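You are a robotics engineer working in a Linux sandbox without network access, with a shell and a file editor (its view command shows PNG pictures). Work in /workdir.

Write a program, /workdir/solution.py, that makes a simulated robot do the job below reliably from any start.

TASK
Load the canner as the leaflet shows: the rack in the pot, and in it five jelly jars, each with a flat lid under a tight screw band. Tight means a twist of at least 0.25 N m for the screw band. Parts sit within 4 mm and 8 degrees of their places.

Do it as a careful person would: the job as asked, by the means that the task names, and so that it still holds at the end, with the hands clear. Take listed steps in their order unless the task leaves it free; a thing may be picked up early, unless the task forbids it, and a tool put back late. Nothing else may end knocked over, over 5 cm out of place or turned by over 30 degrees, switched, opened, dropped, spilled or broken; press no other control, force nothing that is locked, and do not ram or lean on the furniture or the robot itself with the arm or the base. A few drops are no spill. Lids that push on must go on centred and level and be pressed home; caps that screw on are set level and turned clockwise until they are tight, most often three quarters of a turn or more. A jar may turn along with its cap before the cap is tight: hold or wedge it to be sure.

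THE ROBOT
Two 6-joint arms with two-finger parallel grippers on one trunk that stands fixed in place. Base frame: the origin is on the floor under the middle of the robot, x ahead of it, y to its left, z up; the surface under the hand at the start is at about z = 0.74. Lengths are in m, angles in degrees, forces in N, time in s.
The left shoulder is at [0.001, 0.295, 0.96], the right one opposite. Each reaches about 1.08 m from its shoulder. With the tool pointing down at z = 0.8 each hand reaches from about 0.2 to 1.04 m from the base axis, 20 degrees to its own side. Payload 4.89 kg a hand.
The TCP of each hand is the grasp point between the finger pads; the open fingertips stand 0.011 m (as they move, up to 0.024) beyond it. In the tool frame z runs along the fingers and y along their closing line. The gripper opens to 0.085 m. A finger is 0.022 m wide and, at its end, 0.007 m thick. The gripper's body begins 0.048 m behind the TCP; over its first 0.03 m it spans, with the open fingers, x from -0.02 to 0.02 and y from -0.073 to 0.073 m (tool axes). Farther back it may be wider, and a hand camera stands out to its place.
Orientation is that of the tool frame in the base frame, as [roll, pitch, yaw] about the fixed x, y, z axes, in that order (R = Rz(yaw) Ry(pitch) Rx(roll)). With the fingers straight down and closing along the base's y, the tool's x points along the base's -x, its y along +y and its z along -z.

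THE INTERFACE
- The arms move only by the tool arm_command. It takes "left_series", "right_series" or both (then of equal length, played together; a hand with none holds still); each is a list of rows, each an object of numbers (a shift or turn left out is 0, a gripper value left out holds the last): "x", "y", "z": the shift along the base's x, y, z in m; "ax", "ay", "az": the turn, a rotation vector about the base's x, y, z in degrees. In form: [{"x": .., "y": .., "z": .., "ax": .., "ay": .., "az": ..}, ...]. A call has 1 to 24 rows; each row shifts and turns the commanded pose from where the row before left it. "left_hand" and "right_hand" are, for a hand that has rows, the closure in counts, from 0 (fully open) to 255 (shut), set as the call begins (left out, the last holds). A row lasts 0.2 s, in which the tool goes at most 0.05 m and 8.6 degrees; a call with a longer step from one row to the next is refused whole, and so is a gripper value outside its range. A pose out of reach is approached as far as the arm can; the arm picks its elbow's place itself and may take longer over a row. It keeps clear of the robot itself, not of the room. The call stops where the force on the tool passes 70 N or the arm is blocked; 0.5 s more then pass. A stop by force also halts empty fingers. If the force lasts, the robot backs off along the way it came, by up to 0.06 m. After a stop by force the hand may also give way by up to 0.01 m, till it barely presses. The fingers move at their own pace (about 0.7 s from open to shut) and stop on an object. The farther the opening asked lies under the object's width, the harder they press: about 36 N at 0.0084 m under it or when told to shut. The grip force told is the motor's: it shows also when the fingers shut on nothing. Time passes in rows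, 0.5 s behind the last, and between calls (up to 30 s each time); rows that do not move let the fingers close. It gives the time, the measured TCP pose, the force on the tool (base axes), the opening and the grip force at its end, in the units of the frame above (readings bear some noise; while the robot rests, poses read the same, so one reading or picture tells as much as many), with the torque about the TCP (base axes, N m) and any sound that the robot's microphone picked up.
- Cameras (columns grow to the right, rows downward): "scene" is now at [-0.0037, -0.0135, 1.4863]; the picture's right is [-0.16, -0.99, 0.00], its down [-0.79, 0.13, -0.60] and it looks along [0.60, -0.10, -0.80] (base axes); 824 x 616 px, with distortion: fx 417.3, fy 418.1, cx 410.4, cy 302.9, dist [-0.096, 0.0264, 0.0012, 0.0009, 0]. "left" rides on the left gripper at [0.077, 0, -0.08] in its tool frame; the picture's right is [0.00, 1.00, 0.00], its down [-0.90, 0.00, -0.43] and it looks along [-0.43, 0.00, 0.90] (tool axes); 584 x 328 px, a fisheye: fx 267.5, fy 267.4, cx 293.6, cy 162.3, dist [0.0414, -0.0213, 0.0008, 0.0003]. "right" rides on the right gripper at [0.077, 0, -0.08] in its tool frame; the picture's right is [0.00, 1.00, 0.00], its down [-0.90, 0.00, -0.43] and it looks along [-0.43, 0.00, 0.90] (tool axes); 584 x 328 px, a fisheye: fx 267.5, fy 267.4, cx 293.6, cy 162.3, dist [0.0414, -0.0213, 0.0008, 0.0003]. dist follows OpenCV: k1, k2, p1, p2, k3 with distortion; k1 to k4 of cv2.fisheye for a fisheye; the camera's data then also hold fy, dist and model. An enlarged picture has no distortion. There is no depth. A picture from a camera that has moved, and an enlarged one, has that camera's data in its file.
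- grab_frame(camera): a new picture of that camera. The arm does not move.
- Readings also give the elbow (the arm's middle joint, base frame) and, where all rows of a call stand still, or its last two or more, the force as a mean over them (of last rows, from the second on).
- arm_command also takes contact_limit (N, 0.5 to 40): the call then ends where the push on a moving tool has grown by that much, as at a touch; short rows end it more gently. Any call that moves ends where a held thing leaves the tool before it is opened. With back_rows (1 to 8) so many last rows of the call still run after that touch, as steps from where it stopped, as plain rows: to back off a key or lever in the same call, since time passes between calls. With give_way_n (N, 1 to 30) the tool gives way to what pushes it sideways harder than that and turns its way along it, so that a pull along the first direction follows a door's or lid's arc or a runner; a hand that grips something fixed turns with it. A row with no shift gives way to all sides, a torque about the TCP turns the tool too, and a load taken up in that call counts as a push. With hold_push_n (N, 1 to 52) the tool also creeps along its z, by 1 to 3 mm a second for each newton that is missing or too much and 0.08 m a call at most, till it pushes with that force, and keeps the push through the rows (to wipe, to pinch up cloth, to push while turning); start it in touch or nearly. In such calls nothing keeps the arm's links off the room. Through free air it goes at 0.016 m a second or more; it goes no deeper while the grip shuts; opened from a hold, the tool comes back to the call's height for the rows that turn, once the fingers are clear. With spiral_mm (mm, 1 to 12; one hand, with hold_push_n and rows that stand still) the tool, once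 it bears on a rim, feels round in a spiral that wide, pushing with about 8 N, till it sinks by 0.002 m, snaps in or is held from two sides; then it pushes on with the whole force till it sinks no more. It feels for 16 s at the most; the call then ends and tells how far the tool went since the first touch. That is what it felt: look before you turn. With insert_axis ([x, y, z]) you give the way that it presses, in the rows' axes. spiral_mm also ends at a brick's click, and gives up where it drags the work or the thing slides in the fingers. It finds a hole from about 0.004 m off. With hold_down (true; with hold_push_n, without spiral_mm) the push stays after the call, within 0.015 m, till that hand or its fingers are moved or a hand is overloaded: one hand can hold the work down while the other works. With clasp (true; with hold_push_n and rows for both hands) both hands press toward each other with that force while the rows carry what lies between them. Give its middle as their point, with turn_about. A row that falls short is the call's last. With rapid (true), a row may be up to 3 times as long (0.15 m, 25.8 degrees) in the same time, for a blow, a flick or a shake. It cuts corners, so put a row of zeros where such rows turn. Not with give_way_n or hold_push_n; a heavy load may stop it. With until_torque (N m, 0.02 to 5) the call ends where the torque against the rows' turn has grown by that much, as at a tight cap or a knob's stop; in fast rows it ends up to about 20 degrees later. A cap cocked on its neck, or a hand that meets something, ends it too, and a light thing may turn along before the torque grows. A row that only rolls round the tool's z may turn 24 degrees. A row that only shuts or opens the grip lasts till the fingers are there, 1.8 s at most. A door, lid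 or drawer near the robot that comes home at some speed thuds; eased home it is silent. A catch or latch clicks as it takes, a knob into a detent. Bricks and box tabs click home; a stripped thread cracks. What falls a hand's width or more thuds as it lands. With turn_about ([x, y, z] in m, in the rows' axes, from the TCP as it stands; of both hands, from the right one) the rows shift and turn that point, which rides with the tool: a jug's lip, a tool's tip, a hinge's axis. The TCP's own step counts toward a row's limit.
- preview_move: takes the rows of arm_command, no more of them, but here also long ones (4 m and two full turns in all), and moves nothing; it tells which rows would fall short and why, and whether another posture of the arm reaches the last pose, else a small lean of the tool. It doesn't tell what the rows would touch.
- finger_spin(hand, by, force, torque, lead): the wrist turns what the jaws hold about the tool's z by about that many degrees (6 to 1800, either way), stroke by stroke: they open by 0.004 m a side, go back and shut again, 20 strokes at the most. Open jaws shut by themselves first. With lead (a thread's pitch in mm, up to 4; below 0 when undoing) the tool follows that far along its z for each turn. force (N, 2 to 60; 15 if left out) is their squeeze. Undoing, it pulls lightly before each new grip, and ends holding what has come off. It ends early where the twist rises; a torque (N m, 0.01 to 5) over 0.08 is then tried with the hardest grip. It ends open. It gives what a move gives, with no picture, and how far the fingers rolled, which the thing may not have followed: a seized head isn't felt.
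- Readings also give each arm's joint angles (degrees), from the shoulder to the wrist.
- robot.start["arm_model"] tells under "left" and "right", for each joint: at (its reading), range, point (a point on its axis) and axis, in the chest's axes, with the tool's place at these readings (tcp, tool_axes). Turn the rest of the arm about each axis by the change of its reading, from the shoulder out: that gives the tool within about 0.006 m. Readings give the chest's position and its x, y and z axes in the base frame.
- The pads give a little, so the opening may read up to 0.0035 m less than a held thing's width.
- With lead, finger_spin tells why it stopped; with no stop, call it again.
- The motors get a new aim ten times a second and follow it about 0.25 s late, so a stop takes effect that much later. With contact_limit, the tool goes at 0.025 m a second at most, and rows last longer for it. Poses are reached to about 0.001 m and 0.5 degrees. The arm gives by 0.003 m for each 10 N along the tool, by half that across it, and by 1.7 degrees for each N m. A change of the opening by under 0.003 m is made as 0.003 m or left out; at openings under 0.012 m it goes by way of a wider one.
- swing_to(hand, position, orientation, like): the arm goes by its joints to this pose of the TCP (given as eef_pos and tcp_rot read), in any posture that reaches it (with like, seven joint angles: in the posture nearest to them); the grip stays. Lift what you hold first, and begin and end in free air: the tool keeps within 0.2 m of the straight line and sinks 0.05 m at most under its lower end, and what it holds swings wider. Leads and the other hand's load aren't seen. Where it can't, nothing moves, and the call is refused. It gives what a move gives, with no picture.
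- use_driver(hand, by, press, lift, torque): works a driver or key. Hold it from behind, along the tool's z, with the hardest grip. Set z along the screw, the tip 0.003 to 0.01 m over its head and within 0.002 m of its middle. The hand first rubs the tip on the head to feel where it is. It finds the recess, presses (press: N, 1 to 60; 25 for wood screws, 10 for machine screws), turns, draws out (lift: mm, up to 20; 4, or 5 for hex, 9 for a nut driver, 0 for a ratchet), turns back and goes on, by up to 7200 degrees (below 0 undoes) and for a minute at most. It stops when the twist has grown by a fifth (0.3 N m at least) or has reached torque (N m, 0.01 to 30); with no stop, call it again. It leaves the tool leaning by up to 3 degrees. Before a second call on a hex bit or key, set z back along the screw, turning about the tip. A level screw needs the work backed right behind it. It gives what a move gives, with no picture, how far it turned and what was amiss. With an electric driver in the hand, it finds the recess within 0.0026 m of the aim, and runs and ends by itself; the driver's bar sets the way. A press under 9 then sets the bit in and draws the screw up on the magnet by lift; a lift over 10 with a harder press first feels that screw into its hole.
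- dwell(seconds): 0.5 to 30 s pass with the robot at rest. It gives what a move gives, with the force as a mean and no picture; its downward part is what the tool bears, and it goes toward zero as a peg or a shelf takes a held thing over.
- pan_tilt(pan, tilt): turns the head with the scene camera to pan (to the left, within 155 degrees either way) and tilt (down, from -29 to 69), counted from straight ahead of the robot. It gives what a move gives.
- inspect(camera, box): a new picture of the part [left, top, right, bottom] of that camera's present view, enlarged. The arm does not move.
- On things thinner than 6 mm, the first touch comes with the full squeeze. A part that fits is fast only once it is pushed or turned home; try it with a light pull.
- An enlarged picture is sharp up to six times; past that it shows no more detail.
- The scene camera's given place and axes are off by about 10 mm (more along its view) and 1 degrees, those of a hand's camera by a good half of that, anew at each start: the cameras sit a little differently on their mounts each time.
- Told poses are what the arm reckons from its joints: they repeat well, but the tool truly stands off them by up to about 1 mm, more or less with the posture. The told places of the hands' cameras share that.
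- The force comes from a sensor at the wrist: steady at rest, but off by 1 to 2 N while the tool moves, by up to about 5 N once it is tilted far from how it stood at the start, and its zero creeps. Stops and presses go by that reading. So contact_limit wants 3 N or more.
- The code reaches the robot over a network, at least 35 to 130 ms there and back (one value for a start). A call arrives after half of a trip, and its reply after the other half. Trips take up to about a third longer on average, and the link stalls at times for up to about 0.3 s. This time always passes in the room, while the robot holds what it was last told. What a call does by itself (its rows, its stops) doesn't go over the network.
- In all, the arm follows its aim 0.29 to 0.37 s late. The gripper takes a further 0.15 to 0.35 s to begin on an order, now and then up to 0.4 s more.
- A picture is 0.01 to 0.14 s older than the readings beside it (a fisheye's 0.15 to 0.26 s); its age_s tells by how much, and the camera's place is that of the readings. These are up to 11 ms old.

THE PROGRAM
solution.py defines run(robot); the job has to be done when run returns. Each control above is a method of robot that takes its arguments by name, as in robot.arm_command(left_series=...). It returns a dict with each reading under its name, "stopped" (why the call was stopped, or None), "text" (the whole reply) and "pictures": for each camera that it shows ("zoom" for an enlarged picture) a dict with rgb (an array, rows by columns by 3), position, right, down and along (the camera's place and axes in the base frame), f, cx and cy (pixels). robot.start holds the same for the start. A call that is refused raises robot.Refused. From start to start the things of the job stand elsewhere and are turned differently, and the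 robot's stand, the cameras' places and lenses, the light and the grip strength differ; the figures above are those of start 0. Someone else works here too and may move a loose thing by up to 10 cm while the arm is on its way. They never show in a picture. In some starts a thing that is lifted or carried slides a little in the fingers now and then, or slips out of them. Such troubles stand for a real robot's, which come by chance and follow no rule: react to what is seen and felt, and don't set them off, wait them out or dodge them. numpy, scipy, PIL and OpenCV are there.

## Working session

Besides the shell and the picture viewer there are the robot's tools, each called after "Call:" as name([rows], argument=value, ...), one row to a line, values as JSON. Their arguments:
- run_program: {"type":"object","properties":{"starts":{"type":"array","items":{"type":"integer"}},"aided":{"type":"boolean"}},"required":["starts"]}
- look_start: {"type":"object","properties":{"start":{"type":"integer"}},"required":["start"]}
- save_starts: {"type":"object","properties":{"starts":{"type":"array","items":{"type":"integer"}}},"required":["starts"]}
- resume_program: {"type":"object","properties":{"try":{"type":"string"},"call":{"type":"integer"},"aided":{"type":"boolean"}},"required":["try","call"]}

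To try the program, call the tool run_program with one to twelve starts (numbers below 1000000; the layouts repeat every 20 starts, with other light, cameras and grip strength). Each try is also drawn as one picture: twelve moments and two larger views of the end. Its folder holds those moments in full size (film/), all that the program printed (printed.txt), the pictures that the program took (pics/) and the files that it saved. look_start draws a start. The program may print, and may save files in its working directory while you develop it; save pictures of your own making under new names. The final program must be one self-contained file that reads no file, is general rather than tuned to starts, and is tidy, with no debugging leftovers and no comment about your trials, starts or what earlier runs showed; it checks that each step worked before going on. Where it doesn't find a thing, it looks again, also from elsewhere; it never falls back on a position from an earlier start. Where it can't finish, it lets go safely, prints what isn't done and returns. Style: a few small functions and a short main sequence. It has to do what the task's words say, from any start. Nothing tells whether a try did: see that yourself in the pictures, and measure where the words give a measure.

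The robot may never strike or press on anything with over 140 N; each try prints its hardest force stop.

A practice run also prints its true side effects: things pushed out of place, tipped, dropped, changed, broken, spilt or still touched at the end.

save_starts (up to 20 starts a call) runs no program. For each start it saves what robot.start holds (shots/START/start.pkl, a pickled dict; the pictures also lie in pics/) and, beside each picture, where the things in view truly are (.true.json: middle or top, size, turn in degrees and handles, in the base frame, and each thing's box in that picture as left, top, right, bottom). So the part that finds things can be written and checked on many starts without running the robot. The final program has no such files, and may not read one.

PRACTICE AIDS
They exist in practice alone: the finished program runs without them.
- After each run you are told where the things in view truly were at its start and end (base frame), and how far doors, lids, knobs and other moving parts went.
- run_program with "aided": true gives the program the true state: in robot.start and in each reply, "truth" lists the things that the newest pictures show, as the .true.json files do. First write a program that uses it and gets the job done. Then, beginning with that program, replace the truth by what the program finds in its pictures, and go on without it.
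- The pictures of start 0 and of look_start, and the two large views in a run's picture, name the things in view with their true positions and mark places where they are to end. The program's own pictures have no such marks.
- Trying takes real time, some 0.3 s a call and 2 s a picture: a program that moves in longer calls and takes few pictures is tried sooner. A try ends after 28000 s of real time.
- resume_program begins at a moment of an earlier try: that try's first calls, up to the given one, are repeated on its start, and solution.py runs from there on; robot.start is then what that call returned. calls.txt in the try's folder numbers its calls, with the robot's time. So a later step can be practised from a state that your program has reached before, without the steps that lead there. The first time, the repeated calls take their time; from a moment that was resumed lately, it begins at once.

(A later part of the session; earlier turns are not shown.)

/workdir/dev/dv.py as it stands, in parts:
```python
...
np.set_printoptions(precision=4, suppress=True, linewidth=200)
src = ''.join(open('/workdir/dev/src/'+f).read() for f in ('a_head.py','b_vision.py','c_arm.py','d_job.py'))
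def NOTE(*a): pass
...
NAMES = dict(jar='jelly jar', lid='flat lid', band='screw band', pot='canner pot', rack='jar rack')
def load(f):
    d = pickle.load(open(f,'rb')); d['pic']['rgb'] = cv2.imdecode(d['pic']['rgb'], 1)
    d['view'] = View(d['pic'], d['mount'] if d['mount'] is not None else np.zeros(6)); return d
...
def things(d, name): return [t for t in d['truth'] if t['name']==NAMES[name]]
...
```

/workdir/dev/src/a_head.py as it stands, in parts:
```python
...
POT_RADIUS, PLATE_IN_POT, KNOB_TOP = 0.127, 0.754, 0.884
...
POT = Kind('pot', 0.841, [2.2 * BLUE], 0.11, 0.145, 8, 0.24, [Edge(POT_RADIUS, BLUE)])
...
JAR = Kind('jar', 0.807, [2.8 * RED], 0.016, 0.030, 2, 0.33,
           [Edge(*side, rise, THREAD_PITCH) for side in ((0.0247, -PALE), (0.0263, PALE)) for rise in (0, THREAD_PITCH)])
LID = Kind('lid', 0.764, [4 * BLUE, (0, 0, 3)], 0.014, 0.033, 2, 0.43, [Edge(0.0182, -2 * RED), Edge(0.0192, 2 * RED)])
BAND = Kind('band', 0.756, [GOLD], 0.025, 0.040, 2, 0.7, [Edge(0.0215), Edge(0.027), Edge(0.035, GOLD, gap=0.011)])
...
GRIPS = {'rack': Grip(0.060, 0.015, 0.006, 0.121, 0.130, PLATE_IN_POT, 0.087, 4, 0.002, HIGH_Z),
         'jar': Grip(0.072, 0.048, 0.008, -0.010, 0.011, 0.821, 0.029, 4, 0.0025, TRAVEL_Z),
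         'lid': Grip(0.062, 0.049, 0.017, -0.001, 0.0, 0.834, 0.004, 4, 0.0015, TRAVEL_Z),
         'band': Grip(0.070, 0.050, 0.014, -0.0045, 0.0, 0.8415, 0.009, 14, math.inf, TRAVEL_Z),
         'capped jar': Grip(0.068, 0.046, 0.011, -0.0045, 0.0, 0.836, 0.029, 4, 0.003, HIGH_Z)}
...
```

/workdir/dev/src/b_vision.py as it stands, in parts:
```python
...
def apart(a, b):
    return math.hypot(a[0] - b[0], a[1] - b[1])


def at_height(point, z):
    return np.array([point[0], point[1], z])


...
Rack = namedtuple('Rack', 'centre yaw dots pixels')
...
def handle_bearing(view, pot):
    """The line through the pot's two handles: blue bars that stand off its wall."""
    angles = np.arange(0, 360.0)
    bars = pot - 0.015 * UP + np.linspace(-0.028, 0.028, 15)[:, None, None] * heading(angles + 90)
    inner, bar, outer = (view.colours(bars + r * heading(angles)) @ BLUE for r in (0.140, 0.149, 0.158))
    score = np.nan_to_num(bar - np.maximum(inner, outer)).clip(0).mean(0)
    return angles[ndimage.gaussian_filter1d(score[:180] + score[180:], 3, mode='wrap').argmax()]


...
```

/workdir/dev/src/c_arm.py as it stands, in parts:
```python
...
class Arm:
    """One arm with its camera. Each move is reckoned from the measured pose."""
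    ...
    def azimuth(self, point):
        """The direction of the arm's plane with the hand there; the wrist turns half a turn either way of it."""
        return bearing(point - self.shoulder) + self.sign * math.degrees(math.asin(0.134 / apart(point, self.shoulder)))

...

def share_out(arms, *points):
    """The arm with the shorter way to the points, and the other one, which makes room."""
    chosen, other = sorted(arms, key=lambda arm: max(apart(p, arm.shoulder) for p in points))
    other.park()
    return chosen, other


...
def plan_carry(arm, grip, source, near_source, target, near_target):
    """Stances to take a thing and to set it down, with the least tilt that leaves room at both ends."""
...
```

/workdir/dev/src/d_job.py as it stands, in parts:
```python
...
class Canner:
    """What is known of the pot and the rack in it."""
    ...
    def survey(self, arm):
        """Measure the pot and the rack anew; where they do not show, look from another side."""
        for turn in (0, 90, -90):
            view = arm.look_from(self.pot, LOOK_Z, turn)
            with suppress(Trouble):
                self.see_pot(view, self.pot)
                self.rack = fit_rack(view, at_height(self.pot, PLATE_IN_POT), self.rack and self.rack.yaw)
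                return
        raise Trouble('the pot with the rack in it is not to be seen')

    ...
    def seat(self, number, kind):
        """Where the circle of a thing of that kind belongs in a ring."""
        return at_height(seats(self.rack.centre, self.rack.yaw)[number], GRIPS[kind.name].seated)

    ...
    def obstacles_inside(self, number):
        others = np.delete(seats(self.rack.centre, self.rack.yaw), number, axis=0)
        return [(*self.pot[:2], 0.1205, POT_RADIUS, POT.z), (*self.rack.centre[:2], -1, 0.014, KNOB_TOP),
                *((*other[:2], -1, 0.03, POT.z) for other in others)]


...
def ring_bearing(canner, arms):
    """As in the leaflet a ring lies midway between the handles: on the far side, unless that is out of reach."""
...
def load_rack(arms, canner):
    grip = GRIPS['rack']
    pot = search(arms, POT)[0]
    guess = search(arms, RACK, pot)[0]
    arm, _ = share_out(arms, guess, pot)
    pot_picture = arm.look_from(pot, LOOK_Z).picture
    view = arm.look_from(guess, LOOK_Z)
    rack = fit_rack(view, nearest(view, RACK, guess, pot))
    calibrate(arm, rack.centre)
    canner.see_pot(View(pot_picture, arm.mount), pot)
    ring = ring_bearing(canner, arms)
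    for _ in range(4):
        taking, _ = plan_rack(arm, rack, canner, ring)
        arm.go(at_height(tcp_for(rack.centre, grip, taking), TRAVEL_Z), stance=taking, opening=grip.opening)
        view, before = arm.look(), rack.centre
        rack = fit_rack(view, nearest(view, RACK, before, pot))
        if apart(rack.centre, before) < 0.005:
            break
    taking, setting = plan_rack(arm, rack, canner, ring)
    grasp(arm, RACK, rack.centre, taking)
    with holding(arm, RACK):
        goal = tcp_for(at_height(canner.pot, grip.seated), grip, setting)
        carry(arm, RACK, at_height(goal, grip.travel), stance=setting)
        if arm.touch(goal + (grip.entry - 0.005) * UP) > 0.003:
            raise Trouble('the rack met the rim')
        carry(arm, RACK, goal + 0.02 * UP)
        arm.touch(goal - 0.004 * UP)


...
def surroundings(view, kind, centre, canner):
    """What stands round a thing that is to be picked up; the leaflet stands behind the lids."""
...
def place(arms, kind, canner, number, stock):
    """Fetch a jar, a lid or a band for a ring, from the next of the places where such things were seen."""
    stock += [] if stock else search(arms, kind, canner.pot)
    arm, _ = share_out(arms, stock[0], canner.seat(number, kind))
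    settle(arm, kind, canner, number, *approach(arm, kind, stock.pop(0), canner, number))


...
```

View /tmp/m.png

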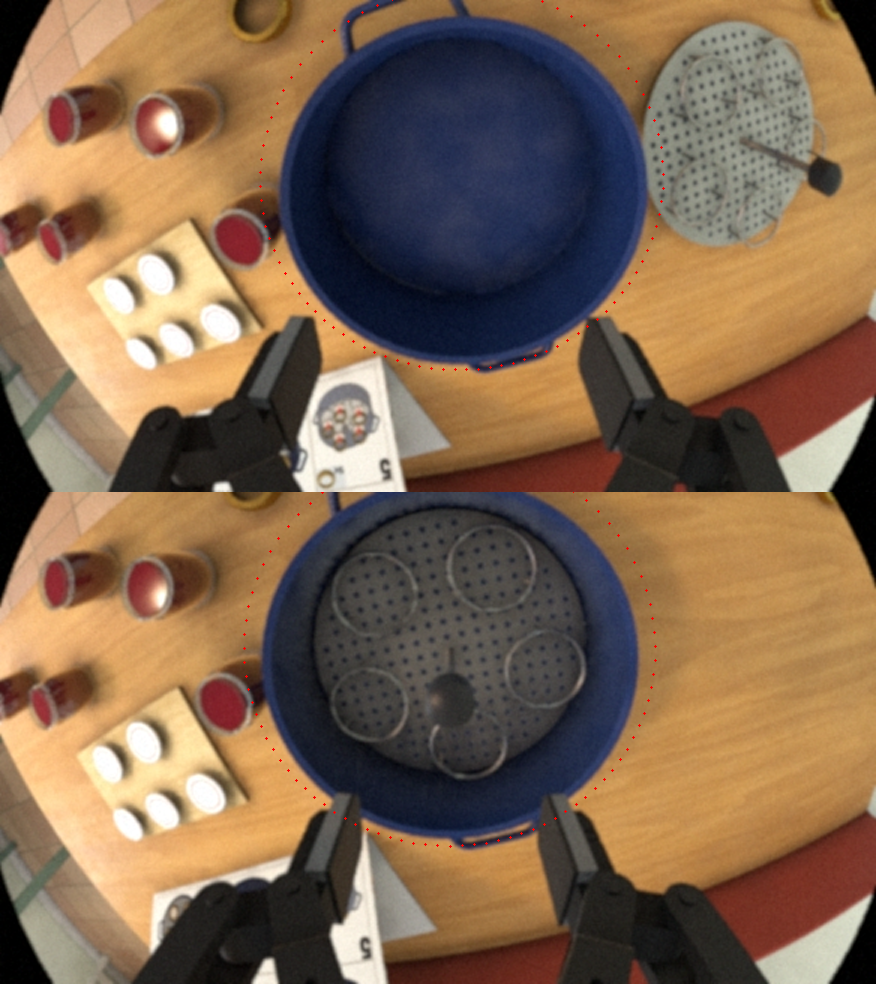

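```bash
cd /workdir/dev; cat > ed.py <<'E'
def edit(p, *pairs):
    p='/workdir/dev/src/'+p
    s=open(p).read()
    for a,b in pairs:
        assert s.count(a)==1,(p,a,s.count(a))
        s=s.replace(a,b)
    open(p,'w').write(s)
E
python3 - <<'E'
from ed import edit
edit('b_vision.py',("    score = np.nan_to_num(bar - np.maximum(inner, outer)).clip(0).mean(0)","    score = np.nan_to_num((bar - np.maximum(inner, outer)).clip(0).mean(0))"))
edit('d_job.py',('''        """Measure the pot and the rack anew; where they do not show, look from another side."""
        for turn in (0, 90, -90):
''','''        """Measure the pot and the rack anew, with the handles at the picture's sides or else from another side."""
        across = (self.handles - arm.azimuth(self.pot)) % 180 - 90
        for turn in (across, across - math.copysign(70, across), across + math.copysign(70, across)):
'''))
E
cat > b10.py <<'E'
from dv import *
import json
errs=[]
for c in pickle.load(open('cases.pkl','rb')):
    if c['kind']=='pot' and c['true'] is not None and c['stack'].endswith('look_from'):
        d=load(c['f'])
        if not d['mount'].any(): continue
        errs.append(round((handle_bearing(d['view'],c['c'])-things(d,'pot')[0]['yaw']+90)%180-90))
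print(np.unique(errs,return_counts=True))
class R: pass
rng=np.random.default_rng(0)
for s in range(20):
    r=R(); r.start=pickle.load(open(f'../shots/{s}/start.pkl','rb')); arms=Arm(r,'left'),Arm(r,'right')
    T=json.load(open(f'../shots/{s}/pics/000_scene.true.json'))['things']
    get=lambda n:[t for t in T if t['name']==NAMES[n]]
    if not get('pot'): print(s,'no pot'); continue
    cn=Canner(); p=get('pot')[0]; cn.pot=at_height(p['centre'],POT.z); cn.handles=p['yaw']%180
    cn.rack=Rack(at_height(cn.pot,PLATE_IN_POT),ring_bearing(cn,arms),None,None)
    out=[]
    for kind in (JAR,LID,BAND):
        bad=0;n=0;tl=[];use=[0,0]
        for t in get(kind.name):
            for number in range(5):
                c=at_height(t['centre'],kind.z); seat=cn.seat(number,kind)
                arm=min(arms,key=lambda a:max(apart(q,a.shoulder) for q in (c,seat))); use[arm.sign<0]+=1
                tubes=surroundings(None,kind,c,cn)+[(*o['centre'][:2],-1,0.03,o['foot_top_z'][1]) for o in T if o['name'] in ('jelly jar','flat lid','screw band') and o is not t and (kind is JAR or o['name']!='jelly jar')]
                n+=1
                try: tl.append(plan_carry(arm,GRIPS[kind.name],c,tubes,seat,cn.obstacles_inside(number))[0][1])
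                except Trouble: bad+=1
        out.append('%s bad %d/%d tilt %s..%s L/R %s'%(kind.name,bad,n,min(tl,default=0),max(tl,default=0),use))
    print(s,cn.pot[:2],p['yaw'],' | '.join(out),flush=True)
E
time python3 b10.py
```

```text
(array([-3, -1,  0,  1]), array([ 1,  3, 42, 31]))
0 [ 0.617 -0.112] -86.0 jar bad 0/25 tilt 0..0 L/R [0, 25] | lid bad 0/25 tilt 0..0 L/R [0, 25] | band bad 0/20 tilt 0..0 L/R [5, 15]
1 [ 0.806 -0.011] -87.0 jar bad 0/25 tilt -11..0 L/R [5, 20] | lid bad 0/25 tilt 0..11 L/R [0, 25] | band bad 0/20 tilt 0..14 L/R [14, 6]
2 [0.641 0.017] -94.0 jar bad 0/25 tilt 0..0 L/R [5, 20] | lid bad 0/25 tilt 0..0 L/R [0, 25] | band bad 0/20 tilt 0..0 L/R [16, 4]
3 [0.7   0.007] -87.0 jar bad 0/25 tilt 0..0 L/R [7, 18] | lid bad 0/25 tilt 0..0 L/R [0, 25] | band bad 0/20 tilt 0..0 L/R [15, 5]
4 [ 0.712 -0.02 ] -91.0 jar bad 0/25 tilt 0..0 L/R [3, 22] | lid bad 0/25 tilt 0..0 L/R [0, 25] | band bad 0/20 tilt 0..0 L/R [12, 8]
5 [0.763 0.08 ] -84.0 jar bad 0/25 tilt -11..0 L/R [12, 13] | lid bad 0/25 tilt 0..11 L/R [1, 24] | band bad 0/20 tilt 0..0 L/R [20, 0]
6 [0.759 0.062] -85.0 jar bad 0/25 tilt -8..0 L/R [9, 16] | lid bad 0/25 tilt 0..8 L/R [0, 25] | band bad 0/20 tilt 0..0 L/R [18, 2]
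7 [0.76  0.087] 90.0 jar bad 0/25 tilt -11..11 L/R [16, 9] | lid bad 0/25 tilt 0..11 L/R [0, 25] | band bad 0/20 tilt 0..0 L/R [20, 0]
8 [0.642 0.   ] -90.0 jar bad 0/25 tilt 0..0 L/R [6, 19] | lid bad 0/25 tilt 0..0 L/R [0, 25] | band bad 0/20 tilt 0..0 L/R [17, 3]
9 [ 0.763 -0.077] -81.0 jar bad 0/25 tilt 0..0 L/R [2, 23] | lid bad 0/25 tilt 0..0 L/R [0, 25] | band bad 0/20 tilt 0..0 L/R [5, 15]
10 [0.598 0.117] 180.0 jar bad 0/25 tilt 0..0 L/R [12, 13] | lid bad 0/25 tilt 0..0 L/R [1, 24] | band bad 0/20 tilt 0..0 L/R [20, 0]
11 [ 0.672 -0.05 ] -84.0 jar bad 0/25 tilt 0..0 L/R [1, 24] | lid bad 0/25 tilt 0..0 L/R [0, 25] | band bad 0/20 tilt 0..0 L/R [10, 10]
12 [0.781 0.01 ] -91.0 jar bad 0/25 tilt -8..0 L/R [6, 19] | lid bad 0/25 tilt 0..8 L/R [0, 25] | band bad 0/20 tilt 0..4 L/R [18, 2]
13 [ 0.772 -0.088] -92.0 jar bad 0/25 tilt 0..0 L/R [0, 25] | lid bad 0/25 tilt 0..0 L/R [0, 25] | band bad 0/20 tilt 0..0 L/R [2, 18]
14 [ 0.593 -0.073] -88.0 jar bad 0/25 tilt 0..0 L/R [1, 24] | lid bad 0/25 tilt 0..0 L/R [0, 25] | band bad 0/20 tilt 0..0 L/R [7, 13]
15 [ 0.744 -0.139] -90.0 jar bad 0/25 tilt 0..0 L/R [0, 25] | lid bad 0/25 tilt 0..0 L/R [0, 25] | band bad 0/20 tilt 0..0 L/R [2, 18]
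16 [ 0.638 -0.077] -94.0 jar bad 0/25 tilt 0..0 L/R [0, 25] | lid bad 0/25 tilt 0..0 L/R [0, 25] | band bad 0/20 tilt 0..0 L/R [4, 16]
17 [ 0.807 -0.067] -99.0 jar bad 0/25 tilt -4..4 L/R [2, 23] | lid bad 0/25 tilt 0..4 L/R [0, 25] | band bad 0/20 tilt 0..4 L/R [6, 14]
18 [ 0.636 -0.118] -93.0 jar bad 0/25 tilt 0..0 L/R [0, 25] | lid bad 0/25 tilt 0..0 L/R [0, 25] | band bad 0/20 tilt 0..0 L/R [2, 18]
19 [0.72  0.022] -97.0 jar bad 0/25 tilt 0..0 L/R [8, 17] | lid bad 0/25 tilt 0..0 L/R [0, 25] | band bad 0/20 tilt 0..0 L/R [15, 5]
real	0m30.269s
user	0m30.140s
sys	0m0.128s
```

```bash
cd /workdir/dev; python3 - <<'E'
from ed import edit
edit('c_arm.py',("key=lambda arm: max(apart(p, arm.shoulder) for p in points))","key=lambda arm: sum(apart(p, arm.shoulder) for p in points))"))
E
sed -i 's/key=lambda a:max(apart/key=lambda a:sum(apart/' b10.py; python3 b10.py | tail -20; python3 - <<'E'
import json
for s in range(20):
    T=json.load(open(f'/workdir/shots/{s}/pics/000_scene.true.json'))['things']
    print(s,[t['centre'][:2] for t in T if t['name'] in('jar rack','canner pot')],end='; ')
E
```

```text
0 [ 0.617 -0.112] -86.0 jar bad 0/25 tilt 0..0 L/R [0, 25] | lid bad 0/25 tilt 0..0 L/R [0, 25] | band bad 0/20 tilt 0..0 L/R [8, 12]
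1 [ 0.806 -0.011] -87.0 jar bad 0/25 tilt -11..0 L/R [0, 25] | lid bad 0/25 tilt 0..11 L/R [0, 25] | band bad 0/20 tilt 0..14 L/R [18, 2]
2 [0.641 0.017] -94.0 jar bad 0/25 tilt 0..0 L/R [2, 23] | lid bad 0/25 tilt 0..0 L/R [0, 25] | band bad 0/20 tilt 0..0 L/R [20, 0]
3 [0.7   0.007] -87.0 jar bad 0/25 tilt 0..0 L/R [2, 23] | lid bad 0/25 tilt 0..0 L/R [0, 25] | band bad 0/20 tilt 0..0 L/R [20, 0]
4 [ 0.712 -0.02 ] -91.0 jar bad 0/25 tilt 0..0 L/R [0, 25] | lid bad 0/25 tilt 0..0 L/R [0, 25] | band bad 0/20 tilt 0..0 L/R [18, 2]
5 [0.763 0.08 ] -84.0 jar bad 0/25 tilt -11..0 L/R [3, 22] | lid bad 1/25 tilt 0..11 L/R [1, 24] | band bad 0/20 tilt 0..0 L/R [20, 0]
6 [0.759 0.062] -85.0 jar bad 0/25 tilt -8..0 L/R [3, 22] | lid bad 0/25 tilt 0..8 L/R [0, 25] | band bad 0/20 tilt 0..0 L/R [20, 0]
7 [0.76  0.087] 90.0 jar bad 0/25 tilt -11..0 L/R [5, 20] | lid bad 0/25 tilt 0..11 L/R [0, 25] | band bad 0/20 tilt 0..0 L/R [20, 0]
8 [0.642 0.   ] -90.0 jar bad 0/25 tilt 0..0 L/R [2, 23] | lid bad 0/25 tilt 0..0 L/R [0, 25] | band bad 0/20 tilt 0..0 L/R [20, 0]
9 [ 0.763 -0.077] -81.0 jar bad 0/25 tilt 0..0 L/R [0, 25] | lid bad 0/25 tilt 0..0 L/R [0, 25] | band bad 0/20 tilt 0..11 L/R [13, 7]
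10 [0.598 0.117] 180.0 jar bad 0/25 tilt 0..0 L/R [6, 19] | lid bad 0/25 tilt 0..0 L/R [2, 23] | band bad 0/20 tilt 0..0 L/R [20, 0]
11 [ 0.672 -0.05 ] -84.0 jar bad 0/25 tilt 0..0 L/R [0, 25] | lid bad 0/25 tilt 0..0 L/R [0, 25] | band bad 0/20 tilt 0..0 L/R [15, 5]
12 [0.781 0.01 ] -91.0 jar bad 0/25 tilt -8..0 L/R [1, 24] | lid bad 0/25 tilt 0..8 L/R [0, 25] | band bad 0/20 tilt 0..4 L/R [20, 0]
13 [ 0.772 -0.088] -92.0 jar bad 0/25 tilt 0..0 L/R [0, 25] | lid bad 0/25 tilt 0..0 L/R [0, 25] | band bad 0/20 tilt 0..14 L/R [11, 9]
14 [ 0.593 -0.073] -88.0 jar bad 0/25 tilt 0..0 L/R [0, 25] | lid bad 0/25 tilt 0..0 L/R [0, 25] | band bad 0/20 tilt 0..0 L/R [12, 8]
15 [ 0.744 -0.139] -90.0 jar bad 0/25 tilt 0..0 L/R [0, 25] | lid bad 0/25 tilt 0..0 L/R [0, 25] | band bad 0/20 tilt 0..14 L/R [8, 12]
16 [ 0.638 -0.077] -94.0 jar bad 0/25 tilt 0..0 L/R [0, 25] | lid bad 0/25 tilt 0..0 L/R [0, 25] | band bad 0/20 tilt 0..0 L/R [12, 8]
17 [ 0.807 -0.067] -99.0 jar bad 0/25 tilt -4..0 L/R [0, 25] | lid bad 0/25 tilt 0..4 L/R [0, 25] | band bad 0/20 tilt 0..17 L/R [13, 7]
18 [ 0.636 -0.118] -93.0 jar bad 0/25 tilt 0..0 L/R [0, 25] | lid bad 0/25 tilt 0..0 L/R [0, 25] | band bad 0/20 tilt 0..0 L/R [8, 12]
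19 [0.72  0.022] -97.0 jar bad 0/25 tilt 0..0 L/R [0, 25] | lid bad 0/25 tilt 0..0 L/R [0, 25] | band bad 0/20 tilt 0..0 L/R [18, 2]
0 [[0.617, -0.112], [0.636, 0.226]]; 1 [[0.806, -0.011], [0.888, 0.318]]; 2 [[0.641, 0.017], [0.665, 0.414]]; 3 [[0.7, 0.007], [0.679, 0.312]]; 4 [[0.712, -0.02], [0.807, 0.323]]; 5 [[0.763, 0.08], [0.873, 0.461]]; 6 [[0.759, 0.062], [0.826, 0.384]]; 7 [[0.76, 0.087], [0.915, 0.448]]; 8 [[0.642, 0.0], [0.757, 0.294]]; 9 [[0.763, -0.077], [0.803, 0.296]]; 10 [[0.598, 0.117], [0.636, 0.402]]; 11 [[0.672, -0.05], [0.757, 0.306]]; 12 [[0.781, 0.01], [0.957, 0.309]]; 13 [[0.772, -0.088], [0.846, 0.321]]; 14 [[0.593, -0.073], [0.733, 0.272]]; 15 [[0.744, -0.139], [0.892, 0.212]]; 16 [[0.638, -0.077], [0.721, 0.309]]; 17 [[0.807, -0.067], [0.899, 0.375]]; 18 [[0.636, -0.118], [0.694, 0.259]]; 19 [[0.72, 0.022], [0.803, 0.36]]; 
```

```bash
cd /workdir/dev; python3 - <<'E'
from ed import edit
edit('c_arm.py',('''def share_out(arms, *points):
    """The arm with the shorter way to the points, and the other one, which makes room."""
    chosen, other = sorted(arms, key=lambda arm: sum(apart(p, arm.shoulder) for p in points))
''','''def share_out(arms, goal, source=None):
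    """The arm with the shorter reach to a goal and above all to the source, and the other, which makes room."""
    def reach(arm):
        return max(apart(goal, arm.shoulder), 0 if source is None else apart(source, arm.shoulder) + 0.12)

    chosen, other = sorted(arms, key=reach)
'''))
edit('d_job.py',("share_out(arms, guess, pot)","share_out(arms, pot, guess)"),("share_out(arms, stock[0], canner.seat(number, kind))","share_out(arms, canner.seat(number, kind), stock[0])"))
E
sed -i 's/key=lambda a:sum(apart(q,a.shoulder) for q in (c,seat)))/key=lambda a:max(apart(c,a.shoulder)+0.12,apart(seat,a.shoulder)))/; s/use\[arm.sign<0\]+=1/use[arm.sign<0]+=1; far=min(globals().get("far",1),arm.sign*c[1])/' b10.py; echo 'print(far)' >> b10.py; python3 b10.py | tail -21; ./build.sh
```

```text
0 [ 0.617 -0.112] -86.0 jar bad 0/25 tilt 0..0 L/R [0, 25] | lid bad 0/25 tilt 0..0 L/R [0, 25] | band bad 0/20 tilt 0..0 L/R [6, 14]
1 [ 0.806 -0.011] -87.0 jar bad 0/25 tilt -11..0 L/R [2, 23] | lid bad 0/25 tilt 0..11 L/R [0, 25] | band bad 0/20 tilt 0..14 L/R [17, 3]
2 [0.641 0.017] -94.0 jar bad 0/25 tilt 0..0 L/R [3, 22] | lid bad 0/25 tilt 0..0 L/R [0, 25] | band bad 0/20 tilt 0..0 L/R [19, 1]
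3 [0.7   0.007] -87.0 jar bad 0/25 tilt 0..0 L/R [2, 23] | lid bad 0/25 tilt 0..0 L/R [0, 25] | band bad 0/20 tilt 0..0 L/R [19, 1]
4 [ 0.712 -0.02 ] -91.0 jar bad 0/25 tilt 0..0 L/R [1, 24] | lid bad 0/25 tilt 0..0 L/R [0, 25] | band bad 0/20 tilt 0..0 L/R [17, 3]
5 [0.763 0.08 ] -84.0 jar bad 0/25 tilt -11..0 L/R [6, 19] | lid bad 0/25 tilt 0..11 L/R [0, 25] | band bad 0/20 tilt 0..0 L/R [20, 0]
6 [0.759 0.062] -85.0 jar bad 0/25 tilt -8..0 L/R [5, 20] | lid bad 0/25 tilt 0..8 L/R [0, 25] | band bad 0/20 tilt 0..0 L/R [19, 1]
7 [0.76  0.087] 90.0 jar bad 0/25 tilt -11..0 L/R [7, 18] | lid bad 0/25 tilt 0..11 L/R [0, 25] | band bad 0/20 tilt 0..0 L/R [20, 0]
8 [0.642 0.   ] -90.0 jar bad 0/25 tilt 0..0 L/R [2, 23] | lid bad 0/25 tilt 0..0 L/R [0, 25] | band bad 0/20 tilt 0..0 L/R [19, 1]
9 [ 0.763 -0.077] -81.0 jar bad 0/25 tilt 0..0 L/R [0, 25] | lid bad 0/25 tilt 0..0 L/R [0, 25] | band bad 0/20 tilt 0..11 L/R [11, 9]
10 [0.598 0.117] 180.0 jar bad 0/25 tilt 0..0 L/R [5, 20] | lid bad 0/25 tilt 0..0 L/R [0, 25] | band bad 0/20 tilt 0..0 L/R [20, 0]
11 [ 0.672 -0.05 ] -84.0 jar bad 0/25 tilt 0..0 L/R [0, 25] | lid bad 0/25 tilt 0..0 L/R [0, 25] | band bad 0/20 tilt 0..0 L/R [14, 6]
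12 [0.781 0.01 ] -91.0 jar bad 0/25 tilt -8..0 L/R [2, 23] | lid bad 0/25 tilt 0..8 L/R [0, 25] | band bad 0/20 tilt 0..4 L/R [20, 0]
13 [ 0.772 -0.088] -92.0 jar bad 0/25 tilt 0..0 L/R [0, 25] | lid bad 0/25 tilt 0..0 L/R [0, 25] | band bad 0/20 tilt 0..14 L/R [11, 9]
14 [ 0.593 -0.073] -88.0 jar bad 0/25 tilt 0..0 L/R [0, 25] | lid bad 0/25 tilt 0..0 L/R [0, 25] | band bad 0/20 tilt 0..0 L/R [11, 9]
15 [ 0.744 -0.139] -90.0 jar bad 0/25 tilt 0..0 L/R [0, 25] | lid bad 0/25 tilt 0..0 L/R [0, 25] | band bad 0/20 tilt 0..14 L/R [8, 12]
16 [ 0.638 -0.077] -94.0 jar bad 0/25 tilt 0..0 L/R [0, 25] | lid bad 0/25 tilt 0..0 L/R [0, 25] | band bad 0/20 tilt 0..0 L/R [9, 11]
17 [ 0.807 -0.067] -99.0 jar bad 0/25 tilt -4..0 L/R [0, 25] | lid bad 0/25 tilt 0..4 L/R [0, 25] | band bad 0/20 tilt 0..17 L/R [12, 8]
18 [ 0.636 -0.118] -93.0 jar bad 0/25 tilt 0..0 L/R [0, 25] | lid bad 0/25 tilt 0..0 L/R [0, 25] | band bad 0/20 tilt 0..0 L/R [9, 11]
19 [0.72  0.022] -97.0 jar bad 0/25 tilt 0..0 L/R [2, 23] | lid bad 0/25 tilt 0..0 L/R [0, 25] | band bad 0/20 tilt 0..0 L/R [17, 3]
-0.211
1083 ../solution.py
```

Call:
run_program(starts=[32,29], aided=true)

```text
start 32: the program ran to its end; ended at 710 s after 461 calls; force stops 0; side effects: none; picture: runs/025_start32/film.png
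truly, at the start (base frame, m): canner pot middle [0.781, 0.01, 0.79], turned -91.0 degrees; jar rack middle [0.957, 0.309, 0.81], turned 94.0 degrees; jelly jar middle [0.582, -0.053, 0.779], turned -86.0 degrees; flat lid middle [0.893, -0.224, 0.763], turned -95.0 degrees; jelly jar middle [0.587, -0.221, 0.779], turned -41.0 degrees; flat lid middle [0.886, -0.309, 0.763], turned -95.0 degrees; jelly jar middle [0.689, -0.229, 0.779], turned 4.0 degrees; flat lid middle [0.879, -0.394, 0.763], turned -95.0 degrees; jelly jar middle [0.589, -0.478, 0.779], turned -70.0 degrees; flat lid middle [0.806, -0.259, 0.763], turned -95.0 degrees; jelly jar middle [0.634, -0.378, 0.779], turned -113.0 degrees; flat lid middle [0.799, -0.345, 0.763], turned -95.0 degrees; screw band middle [0.593, 0.145, 0.748], turned -93.0 degrees; screw band middle [0.679, 0.258, 0.748], turned -90.0 degrees; screw band middle [0.699, 0.406, 0.748], turned -175.0 degrees; screw band middle [0.584, 0.374, 0.748], turned 26.0 degrees
truly, at the end (base frame, m): canner pot middle [0.781, 0.01, 0.79], turned -91.0 degrees; jar rack middle [0.782, 0.011, 0.814], turned 53.0 degrees; jelly jar middle [0.719, 0.058, 0.793], turned -87.0 degrees; flat lid middle [0.718, -0.034, 0.833], turned -93.0 degrees; jelly jar middle [0.718, -0.034, 0.793], turned -42.0 degrees; flat lid middle [0.719, 0.058, 0.833], turned -52.0 degrees; jelly jar middle [0.804, -0.063, 0.793], turned 4.0 degrees; flat lid middle [0.875, -0.375, 0.761], turned -93.0 degrees; jelly jar middle [0.86, 0.01, 0.793], turned -35.0 degrees; flat lid middle [0.804, -0.063, 0.833], turned -95.0 degrees; jelly jar middle [0.808, 0.086, 0.793], turned -113.0 degrees; flat lid middle [0.86, 0.01, 0.833], turned -97.0 degrees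; screw band middle [0.593, 0.145, 0.748], turned -93.0 degrees; screw band middle [0.679, 0.258, 0.748], turned -90.0 degrees; screw band middle [0.699, 0.406, 0.748], turned -175.0 degrees; screw band middle [0.584, 0.374, 0.748], turned 26.0 degrees
Done: rack into the pot
Done: jars into the rack
Trying again: the lid slipped out.
Trying again: the jaws missed the lid.
Trying again: the lid does not stay in its place.
Trying again: the lid does not stay in its place.
Trying again: the lid does not stay in its place.
Trying again: the lid does not stay in its place.
Trying again: the lid does not stay in its place.
Stopped: the lid does not stay in its place. Not done: lids onto the jars, bands onto the lids, bands tight, rack checked

start 29: the program ran to its end; ended at 566 s after 425 calls; force stops 0; side effects: none; picture: runs/025_start29/film.png
truly, at the start (base frame, m): canner pot middle [0.763, -0.077, 0.79], turned -81.0 degrees; jar rack middle [0.803, 0.297, 0.81], turned -167.0 degrees; jelly jar middle [0.563, -0.146, 0.779], turned -99.0 degrees; flat lid middle [0.833, -0.323, 0.763], turned -96.0 degrees; jelly jar middle [0.544, -0.239, 0.779], turned -92.0 degrees; flat lid middle [0.824, -0.408, 0.763], turned -96.0 degrees; jelly jar middle [0.631, -0.521, 0.779], turned -41.0 degrees; flat lid middle [0.814, -0.492, 0.763], turned -96.0 degrees; jelly jar middle [0.548, -0.407, 0.779], turned 17.0 degrees; flat lid middle [0.745, -0.356, 0.763], turned -96.0 degrees; jelly jar middle [0.527, -0.544, 0.779], turned -160.0 degrees; flat lid middle [0.735, -0.441, 0.763], turned -96.0 degrees; screw band middle [0.563, -0.054, 0.748], turned 88.0 degrees; screw band middle [0.561, 0.06, 0.748], turned -81.0 degrees; screw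 band middle [0.538, 0.162, 0.748], turned -89.0 degrees; screw band middle [0.552, 0.24, 0.748], turned -90.0 degrees
truly, at the end (base frame, m): 
Done: rack into the pot
Done: jars into the rack
Done: lids onto the jars
Trying again: the band slipped out.
Trying again: the band does not stay in its place.
Trying again: the band does not stay in its place.
Trying again: the band does not stay in its place.
Trying again: the band does not stay in its place.
Stopped: the band does not stay in its place. Not done: bands onto the lids, bands tight, rack checked
```

```bash
cd /workdir; grep -n -B12 -A48 "slipped out" runs/025_start32/log.txt | sed -E 's/ T \[[^]]*\]//' | cut -c1-190
```

```text
204- 140  216.7 r 13 {'hand': 70} [0.9158, -0.4253, 0.9251] d [-0.5 -0.2  0.1] [-179.8, 0.0, 165.5] F [-0.5, -0.1, 0.5] w 0.0624 0.0   
205- 141 PIC right grab put_five/place/approach
206-  # plan lid 0 [ 0.8821 -0.3954  0.764 ] [-13.   0.] [-14.   0.]
207- 142  218.3 r 3 {'hand': 70} [0.8825, -0.3958, 0.9252] d [ 0.4 -0.4  0.2] [179.8, -0.1, 167.4] F [0.0, -0.4, 0.5] w 0.0624 0.1   
208- 143  219.9 r 4  [0.8822, -0.3958, 0.81] d [ 0.1 -0.4  0. ] [179.8, -0.2, 167.4] F [0.1, -0.2, 0.9] w 0.0624 0.1   
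209- 144 PIC right insp put_five/place/approach
210-     fit lid  [ 0.8797 -0.3933  0.764 ] sup 1.00 spot [] err(away,side,z) [0.5 0.9 0. ] tilt 0
211- 145  221.2 r 2 {'hand': 70} [0.88, -0.3931, 0.7954] d [0.3 0.2 0.4] [-179.7, 0.0, 167.4] F [-0.3, -0.1, 0.8] w 0.0624 0.1   
212- 146  223.0 r 5 {'contact_limit': 4} [0.8796, -0.3932, 0.7796] d [-0.1  0.1 -0.4] [-179.7, 0.0, 167.4] F [-0.2, -0.2, 0.5] w 0.0624 0.0   
213- 147  228.8 r 1 {'hand': 109} [0.8797, -0.3932, 0.7799] d [0.1 0.  0.3] [179.8, 0.3, 167.4] F [-0.11, -0.47, 0.6] w 0.0512 3.5   
214- 148  230.5 r 5  [0.8795, -0.3929, 0.9255] d [-0.2  0.3  0.5] [179.8, 0.3, 167.4] F [-0.1, -0.2, 0.1] w 0.0512 2.6   
215- 149  231.9 r 1 {'hand': 70} [0.8794, -0.3929, 0.9249] d [-0.1  0.  -0.6] [-179.7, 0.4, 167.4] F [-0.16, -0.26, 0.18] w 0.0619 0.1  ['heard'] 
216:  # trouble place the lid slipped out
217- 150  235.1 r 12  [0.4502, -0.4202, 1.0996] d [ 0.2 -0.2 -0.4] [179.7, -0.2, -180.0] F [0.1, 0.0, -0.1] w 0.0619 0.1   
218- 151  238.4 l 13  [0.7804, 0.0105, 1.0004] d [ 0.2 -0.2  0.4] [179.9, -0.1, 179.1] F [0.1, 0.9, 0.2] w 0.0601 0.1   
219- 152 PIC left grab place_again/survey/look_from
220-     fit pot {'window': 0.015} [0.7803 0.0111 0.841 ] sup 0.52 spot [1.67] err(away,side,z) [-0.6  1.1  0.5] tilt 0
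221-     handles 89.0 err 0
222-     fit rack [0.7809 0.0115 0.754 ] 143.2 107 err [-1.1  0.5  0. ] 0.2
223- 153  240.2 l 4  [0.7186, 0.0587, 0.9254] d [0.1 0.5 0.4] [-179.9, -0.1, 161.4] F [-0.2, 0.3, 0.2] w 0.0601 0.0   
224- 154 PIC left insp put_five/place_again/look_from
225-     fit lid FAILS near [0.7185 0.0582 0.834 ] sup 0.29
226- 155  243.5 l 12  [0.4501, 0.4197, 1.1001] d [ 0.1 -0.3  0.1] [179.9, 0.1, 180.0] F [-0.2, 0.0, 0.0] w 0.0601 0.0   
227- 156  246.9 r 13 {'hand': 70} [0.9235, -0.3339, 0.9249] d [ 1.   0.5 -0.1] [-179.9, -0.1, 161.7] F [-0.4, -0.2, 0.9] w 0.0619 0.0   
228- 157 PIC right grab place_again/place/approach
229-  # plan lid 0 [ 0.8883 -0.3088  0.764 ] [-62.   0.] [-18.   0.]
230- 158  249.3 r 7 {'hand': 70} [0.8877, -0.3087, 0.9254] d [-0.6  0.1  0.4] [180.0, 0.1, 118.2] F [0.0, -0.4, 0.4] w 0.0619 0.1   
231- 159  250.9 r 4  [0.8883, -0.3088, 0.8093] d [-0.  -0.  -0.7] [-179.9, 0.0, 118.7] F [-0.2, -0.5, 0.3] w 0.0619 0.0   
232- 160 PIC right insp place_again/place/approach
233-     fit lid  [ 0.8865 -0.3086  0.764 ] sup 1.00 spot [] err(away,side,z) [-0.2  0.6  0. ] tilt 0
234- 161  252.2 r 2 {'hand': 70} [0.8867, -0.3088, 0.7959] d [ 0.2 -0.2  0.9] [-179.8, 0.0, 118.3] F [0.0, -0.5, 0.3] w 0.0619 0.1   
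235- 162  253.9 r 5 {'contact_limit': 4} [0.8865, -0.3089, 0.7796] d [ 0.  -0.3 -0.4] [179.7, 0.2, 118.3] F [-0.3, -0.1, 0.8] w 0.0619 0.2   
236- 163  259.7 r 1 {'hand': 109} [0.8865, -0.3089, 0.7797] d [0.  0.  0.1] [179.7, 0.2, 118.3] F [-0.33, -0.21, 0.69] w 0.0507 3.1   
237- 164  261.5 r 5  [0.8867, -0.3087, 0.9249] d [ 0.2  0.2 -0.1] [180.0, 0.0, 118.3] F [0.1, -0.4, -0.3] w 0.0507 3.4   
238- 165  264.5 r 11  [0.7186, 0.0584, 0.9242] d [ 0.1  0.2 -0.8] [179.9, 0.0, 161.6] F [0.2, -0.7, 0.0] w 0.0507 3.3   
239- 166 PIC right insp place/settle/set_down
240-     fit lid {'free_height': True} [0.7195 0.0589 0.9087] sup 1.00 spot [] err(away,side,z) [ 0.2  1.1 -0.3] tilt 0
241-  # in hand [0.9 0.5 0.5]
242-     fit jar  [0.7197 0.0587 0.821 ] sup 0.60 spot [] err(away,side,z) [ 0.5  0.9 -0. ] tilt 0
243- 167  266.1 r 3  [0.7186, 0.058, 0.8588] d [-0.2 -0.1  0.3] [179.8, 0.0, 161.5] F [-0.3, 0.1, 0.6] w 0.0507 3.5   
244- 168  268.0 r 7 {'contact_limit': 4} [0.7188, 0.0582, 0.8482] d [-0.   0.1  4.7] [-179.7, 0.1, 161.5] F [-0.4, -0.1, -2.5] w 0.0507 3.4 stopped in row 6 (right hand): the force on the to
245-  # left [-0.   0.1 -1.3]
246- 169  269.6 r 1 {'hand': 70} [0.719, 0.0581, 0.8502] d [ 0.2 -0.1  2. ] [-179.7, 0.2, 161.5] F [-0.34, -0.34, -0.93] w 0.0619 0.0   
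247- 170  271.0 r 3  [0.7187, 0.0582, 0.925] d [-0.3  0.1  0. ] [179.9, -0.1, 161.5] F [0.2, -0.4, 0.0] w 0.0619 0.0   
248- 171 PIC right insp place_again/place/settle
249-     fit lid  [0.7196 0.0585 0.834 ] sup 0.99 spot [] err(away,side,z) [0.4 0.7 0. ] tilt 0
250-  # placed [-0.1 -0.1  0. ]
251- 172 PIC right grab place/settle/STATE
252-   TRUE jar [0.719, 0.058, 0.793] y-87 t0 | lid [0.719, 0.058, 0.833] y-52 t0 | pot [0.781, 0.01, 0.79] y-91 t0 | rack [0.782, 0.011, 0.814] y53 t0 
253- 173  274.1 r 10 {'hand': 70} [0.9282, -0.2465, 0.9252] d [-0.5 -0.8  0.2] [-179.8, 0.0, -162.4] F [-0.1, -0.3, 0.2] w 0.0619 0.0   
254- 174 PIC right grab put_five/place/approach
255-  # plan lid 1 [ 0.8945 -0.2221  0.764 ] [14.  0.] [15.  0.]
256- 175  275.5 r 2 {'hand': 70} [0.8949, -0.2218, 0.925] d [0.4 0.3 0. ] [179.8, 0.1, -165.5] F [-0.1, -0.4, 0.2] w 0.0619 0.1   
257- 176  277.1 r 4  [0.8947, -0.2222, 0.8098] d [ 0.2 -0.1 -0.2] [-179.8, 0.0, -165.5] F [-0.3, 0.2, 0.1] w 0.0616 0.1   
258- 177 PIC right insp put_five/place/approach
259-     fit lid  [ 0.8941 -0.2238  0.764 ] sup 1.00 spot [] err(away,side,z) [ 1.1 -0.   0. ] tilt 0
260- 178  278.4 r 2 {'hand': 70} [0.8937, -0.2236, 0.7957] d [-0.4  0.2  0.7] [179.8, 0.0, -165.9] F [-0.5, -0.1, 0.7] w 0.0619 0.1   
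261- 179  280.1 r 5 {'contact_limit': 4} [0.8947, -0.224, 0.7791] d [ 0.6 -0.2 -0.9] [179.9, 0.0, -165.9] F [0.2, -0.4, 0.2] w 0.0616 0.1   
262- 180  285.9 r 1 {'hand': 109} [0.8947, -0.2239, 0.7792] d [0.  0.1 0.1] [179.9, 0.0, -165.9] F [0.06, -0.37, 0.61] w 0.0515 5.0   
263- 181  287.7 r 5  [0.8942, -0.224, 0.9254] d [-0.5 -0.1  0.4] [-179.6, -0.1, -165.9] F [-0.1, 0.0, 0.0] w 0.0515 5.0   
264- 182  289.9 r 7  [0.7168, -0.033, 0.9245] d [-0.3  0.4 -0.5] [-180.0, 0.2, -164.5] F [0.2, -0.3, 0.1] w 0.0515 4.3   
```

```bash
cd /workdir; grep -n -B12 -A42 "slipped out" runs/025_start29/log.txt | sed -E 's/ T \[[^]]*\]//' | cut -c1-190
```

```text
394- 264  364.8 l 17  [0.4496, 0.4208, 1.1] d [-0.4  0.8  0. ] [179.9, -0.1, -179.9] F [0.3, 0.1, -0.6] w 0.07 0.1   
395- 265  368.8 r 16 {'hand': 46} [0.5545, 0.1797, 0.9248] d [-0.5 -0.3 -0.2] [-179.7, -0.2, -179.4] F [-0.6, -0.9, -0.2] w 0.0696 0.1   
396- 266 PIC right grab put_five/place/approach
397-  # plan band 2 [0.5375 0.1625 0.756 ] [0. 0.] [0. 0.]
398- 267  370.5 r 4  [0.5379, 0.1627, 0.7986] d [ 0.4  0.2 -0.4] [179.8, 0.4, -179.4] F [-0.6, -0.2, -0.3] w 0.0696 0.0   
399- 268 PIC right insp put_five/place/approach
400-     fit band  [0.5388 0.1626 0.756 ] sup 0.89 spot [1.44] err(away,side,z) [0.7 0.7 0. ] tilt 0
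401- 269  371.7 r 2 {'hand': 46} [0.5385, 0.1628, 0.784] d [-0.3  0.2  0. ] [-179.8, -0.2, -179.9] F [0.1, -0.6, -0.2] w 0.0696 0.1   
402- 270  373.5 r 5 {'contact_limit': 4} [0.5391, 0.1629, 0.7659] d [0.3 0.3 0.4] [179.8, -0.2, -179.9] F [-0.7, 0.2, 0.4] w 0.0696 0.0   
403- 271  375.0 r 1 {'hand': 106} [0.5391, 0.1629, 0.766] d [0.  0.  0.1] [179.8, -0.1, -179.9] F [-0.68, 0.17, 0.19] w 0.0591 30.3   
404- 272  376.6 r 5  [0.5391, 0.1628, 0.9252] d [ 0.  -0.1  0.2] [-179.8, -0.2, -179.9] F [-0.7, -0.7, -0.7] w 0.0495 0.1 stopped in row 5 (right hand): the held thing left the tool; the com
405- 273  378.0 r 1 {'hand': 46} [0.5392, 0.1628, 0.9252] d [0.1 0.  0. ] [-179.8, -0.2, -179.9] F [-0.73, -0.67, -0.59] w 0.0696 0.1   
406:  # trouble place the band slipped out
407- 274  381.8 r 15  [0.4488, -0.4197, 1.1001] d [-1.2  0.3  0.1] [-179.8, -0.1, -179.9] F [0.0, -0.3, -1.1] w 0.0696 0.0   
408- 275  384.9 r 12  [0.7623, -0.0756, 0.9997] d [-0.3  0.3 -0.3] [179.8, 0.1, -170.4] F [-0.7, -0.9, -0.1] w 0.0696 0.1   
409- 276 PIC right grab place_again/survey/look_from
410-     fit pot {'window': 0.015} [ 0.7638 -0.0764  0.841 ] sup 0.54 spot [1.81] err(away,side,z) [0.8 0.6 0.5] tilt 0
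411-     handles 100.0 err 1
412-     fit rack [ 0.7643 -0.0765  0.754 ] -136.4 107 err [ 1.3 -0.5  0. ] 0.6
413- 277  386.6 r 4  [0.8419, -0.0658, 0.9251] d [0.3 0.5 0.1] [-179.9, 0.0, -164.4] F [-0.7, -0.5, 0.3] w 0.0696 0.1   
414- 278 PIC right insp put_five/place_again/look_from
415-     fit lid  [ 0.8426 -0.0663  0.834 ] sup 0.99 spot [1.81] err(away,side,z) [0.7 0.6 0. ] tilt 0
416-  # banded [0.0064]
417- 279  389.1 r 8 {'hand': 46} [0.5798, 0.0745, 0.925] d [-0.2 -0.5  0. ] [-179.8, 0.2, -162.1] F [-0.1, -0.4, -0.3] w 0.0696 0.1   
418- 280 PIC right grab place_again/place/approach
419-  # plan band 2 [0.56  0.06  0.756] [23.  0.] [20.  0.]
420- 281  390.8 r 4  [0.5608, 0.0607, 0.7998] d [0.8 0.7 0.8] [179.9, -0.4, -157.3] F [-0.9, -0.2, -0.2] w 0.0696 0.0   
421- 282 PIC right insp place_again/place/approach
422-     fit band  [0.5615 0.0607 0.756 ] sup 0.87 spot [1.71] err(away,side,z) [0.7 0.5 0. ] tilt 0
423- 283  392.0 r 2 {'hand': 46} [0.5606, 0.0598, 0.7835] d [-0.9 -0.9 -0.5] [179.7, 0.3, -157.3] F [-0.5, 0.0, -0.1] w 0.0696 0.1   
424- 284  393.7 r 5 {'contact_limit': 4} [0.5621, 0.061, 0.7657] d [0.6 0.3 0.2] [-179.8, 0.0, -157.3] F [-0.7, 0.0, 0.4] w 0.0696 0.1   
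425- 285  396.1 r 1 {'hand': 106} [0.5621, 0.061, 0.7658] d [0.  0.  0.1] [-179.8, 0.0, -157.3] F [-0.74, 0.06, 0.6] w 0.0584 35.1   
426- 286  397.8 r 5  [0.5621, 0.061, 0.925] d [0. 0. 0.] [-179.8, 0.0, -157.3] F [-0.4, 0.2, -1.1] w 0.0584 35.3   
427- 287  400.4 r 9  [0.8414, -0.066, 0.9245] d [-0.2  0.3 -0.5] [-180.0, 0.2, -159.6] F [-1.0, 0.2, -0.6] w 0.0584 34.8   
428- 288 PIC right insp place/settle/set_down
429-     fit band {'free_height': True} [ 0.8408 -0.0654  0.9147] sup 0.96 spot [1.71] err(away,side,z) [66.2 66.  73.7] tilt 0
430-  # in hand [-0.6  0.6 -0.3]
431-     fit lid  [ 0.8423 -0.0664  0.834 ] sup 0.53 spot [1.71] err(away,side,z) [0.4 0.5 0. ] tilt 0
432- 289  401.9 r 3  [0.8427, -0.0669, 0.8657] d [-0.2  0.1  0.4] [180.0, 0.2, -159.5] F [-0.5, -0.7, -0.6] w 0.0584 35.6   
433- 290  404.2 r 8 {'contact_limit': 14} [0.8427, -0.0668, 0.851] d [-0.2  0.2  5.7] [-179.9, 0.3, -159.6] F [-2.3, -1.6, 10.7] w 0.0584 35.5   
434-  # left [-0.2  0.2 -0.3]
435- 291  405.8 r 1 {'hand': 46} [0.8428, -0.0669, 0.8511] d [ 0.1 -0.1  0.1] [-180.0, 0.3, -159.6] F [-0.34, -0.95, -0.02] w 0.0703 0.0   
436- 292  407.2 r 3  [0.8433, -0.0666, 0.9194] d [ 0.5  0.3 -5.6] [179.8, 0.1, -159.6] F [-0.4, -0.3, -1.1] w 0.0703 0.1   
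437- 293  408.4 r 2  [0.8423, -0.0672, 0.9246] d [-0.5 -0.3 -0.4] [179.8, 0.0, -159.5] F [-0.4, -0.4, -0.4] w 0.0703 0.0   
438- 294 PIC right insp place_again/place/settle
439-     fit lid  [ 0.8422 -0.0661  0.834 ] sup 0.99 spot [1.71] err(away,side,z) [0.4 0.8 0. ] tilt 0
440-  # banded [0.8969]
441-  # placed [-0.1  0.3  0. ]
442- 295 PIC right grab place/settle/STATE
443-   TRUE jar [0.841, -0.067, 0.793] y46 t0 | lid [0.842, -0.067, 0.833] y-97 t0 | pot [0.763, -0.077, 0.79] y-81 t0 | rack [0.763, -0.076, 0.814] y133 t0 
444- 296  412.1 r 14  [0.4494, -0.4191, 1.1002] d [-0.6  0.9  0.2] [179.9, 0.2, 179.6] F [-0.7, -0.5, -0.5] w 0.0703 0.1   
445- 297  415.5 l 13 {'hand': 46} [0.5829, -0.0403, 0.9252] d [ 0.4 -0.3  0.2] [179.9, 0.2, -160.4] F [0.5, 0.6, -0.4] w 0.07 0.1   
446- 298 PIC left grab put_five/place/approach
447-  # plan band 3 [ 0.5625 -0.0525  0.756 ] [43.  0.] [64.  0.]
448- 299  417.2 l 4 {'hand': 46} [0.5627, -0.0527, 0.9245] d [ 0.2 -0.2 -0.5] [-179.6, -0.2, -136.9] F [0.8, 0.4, -0.8] w 0.07 0.0   
```

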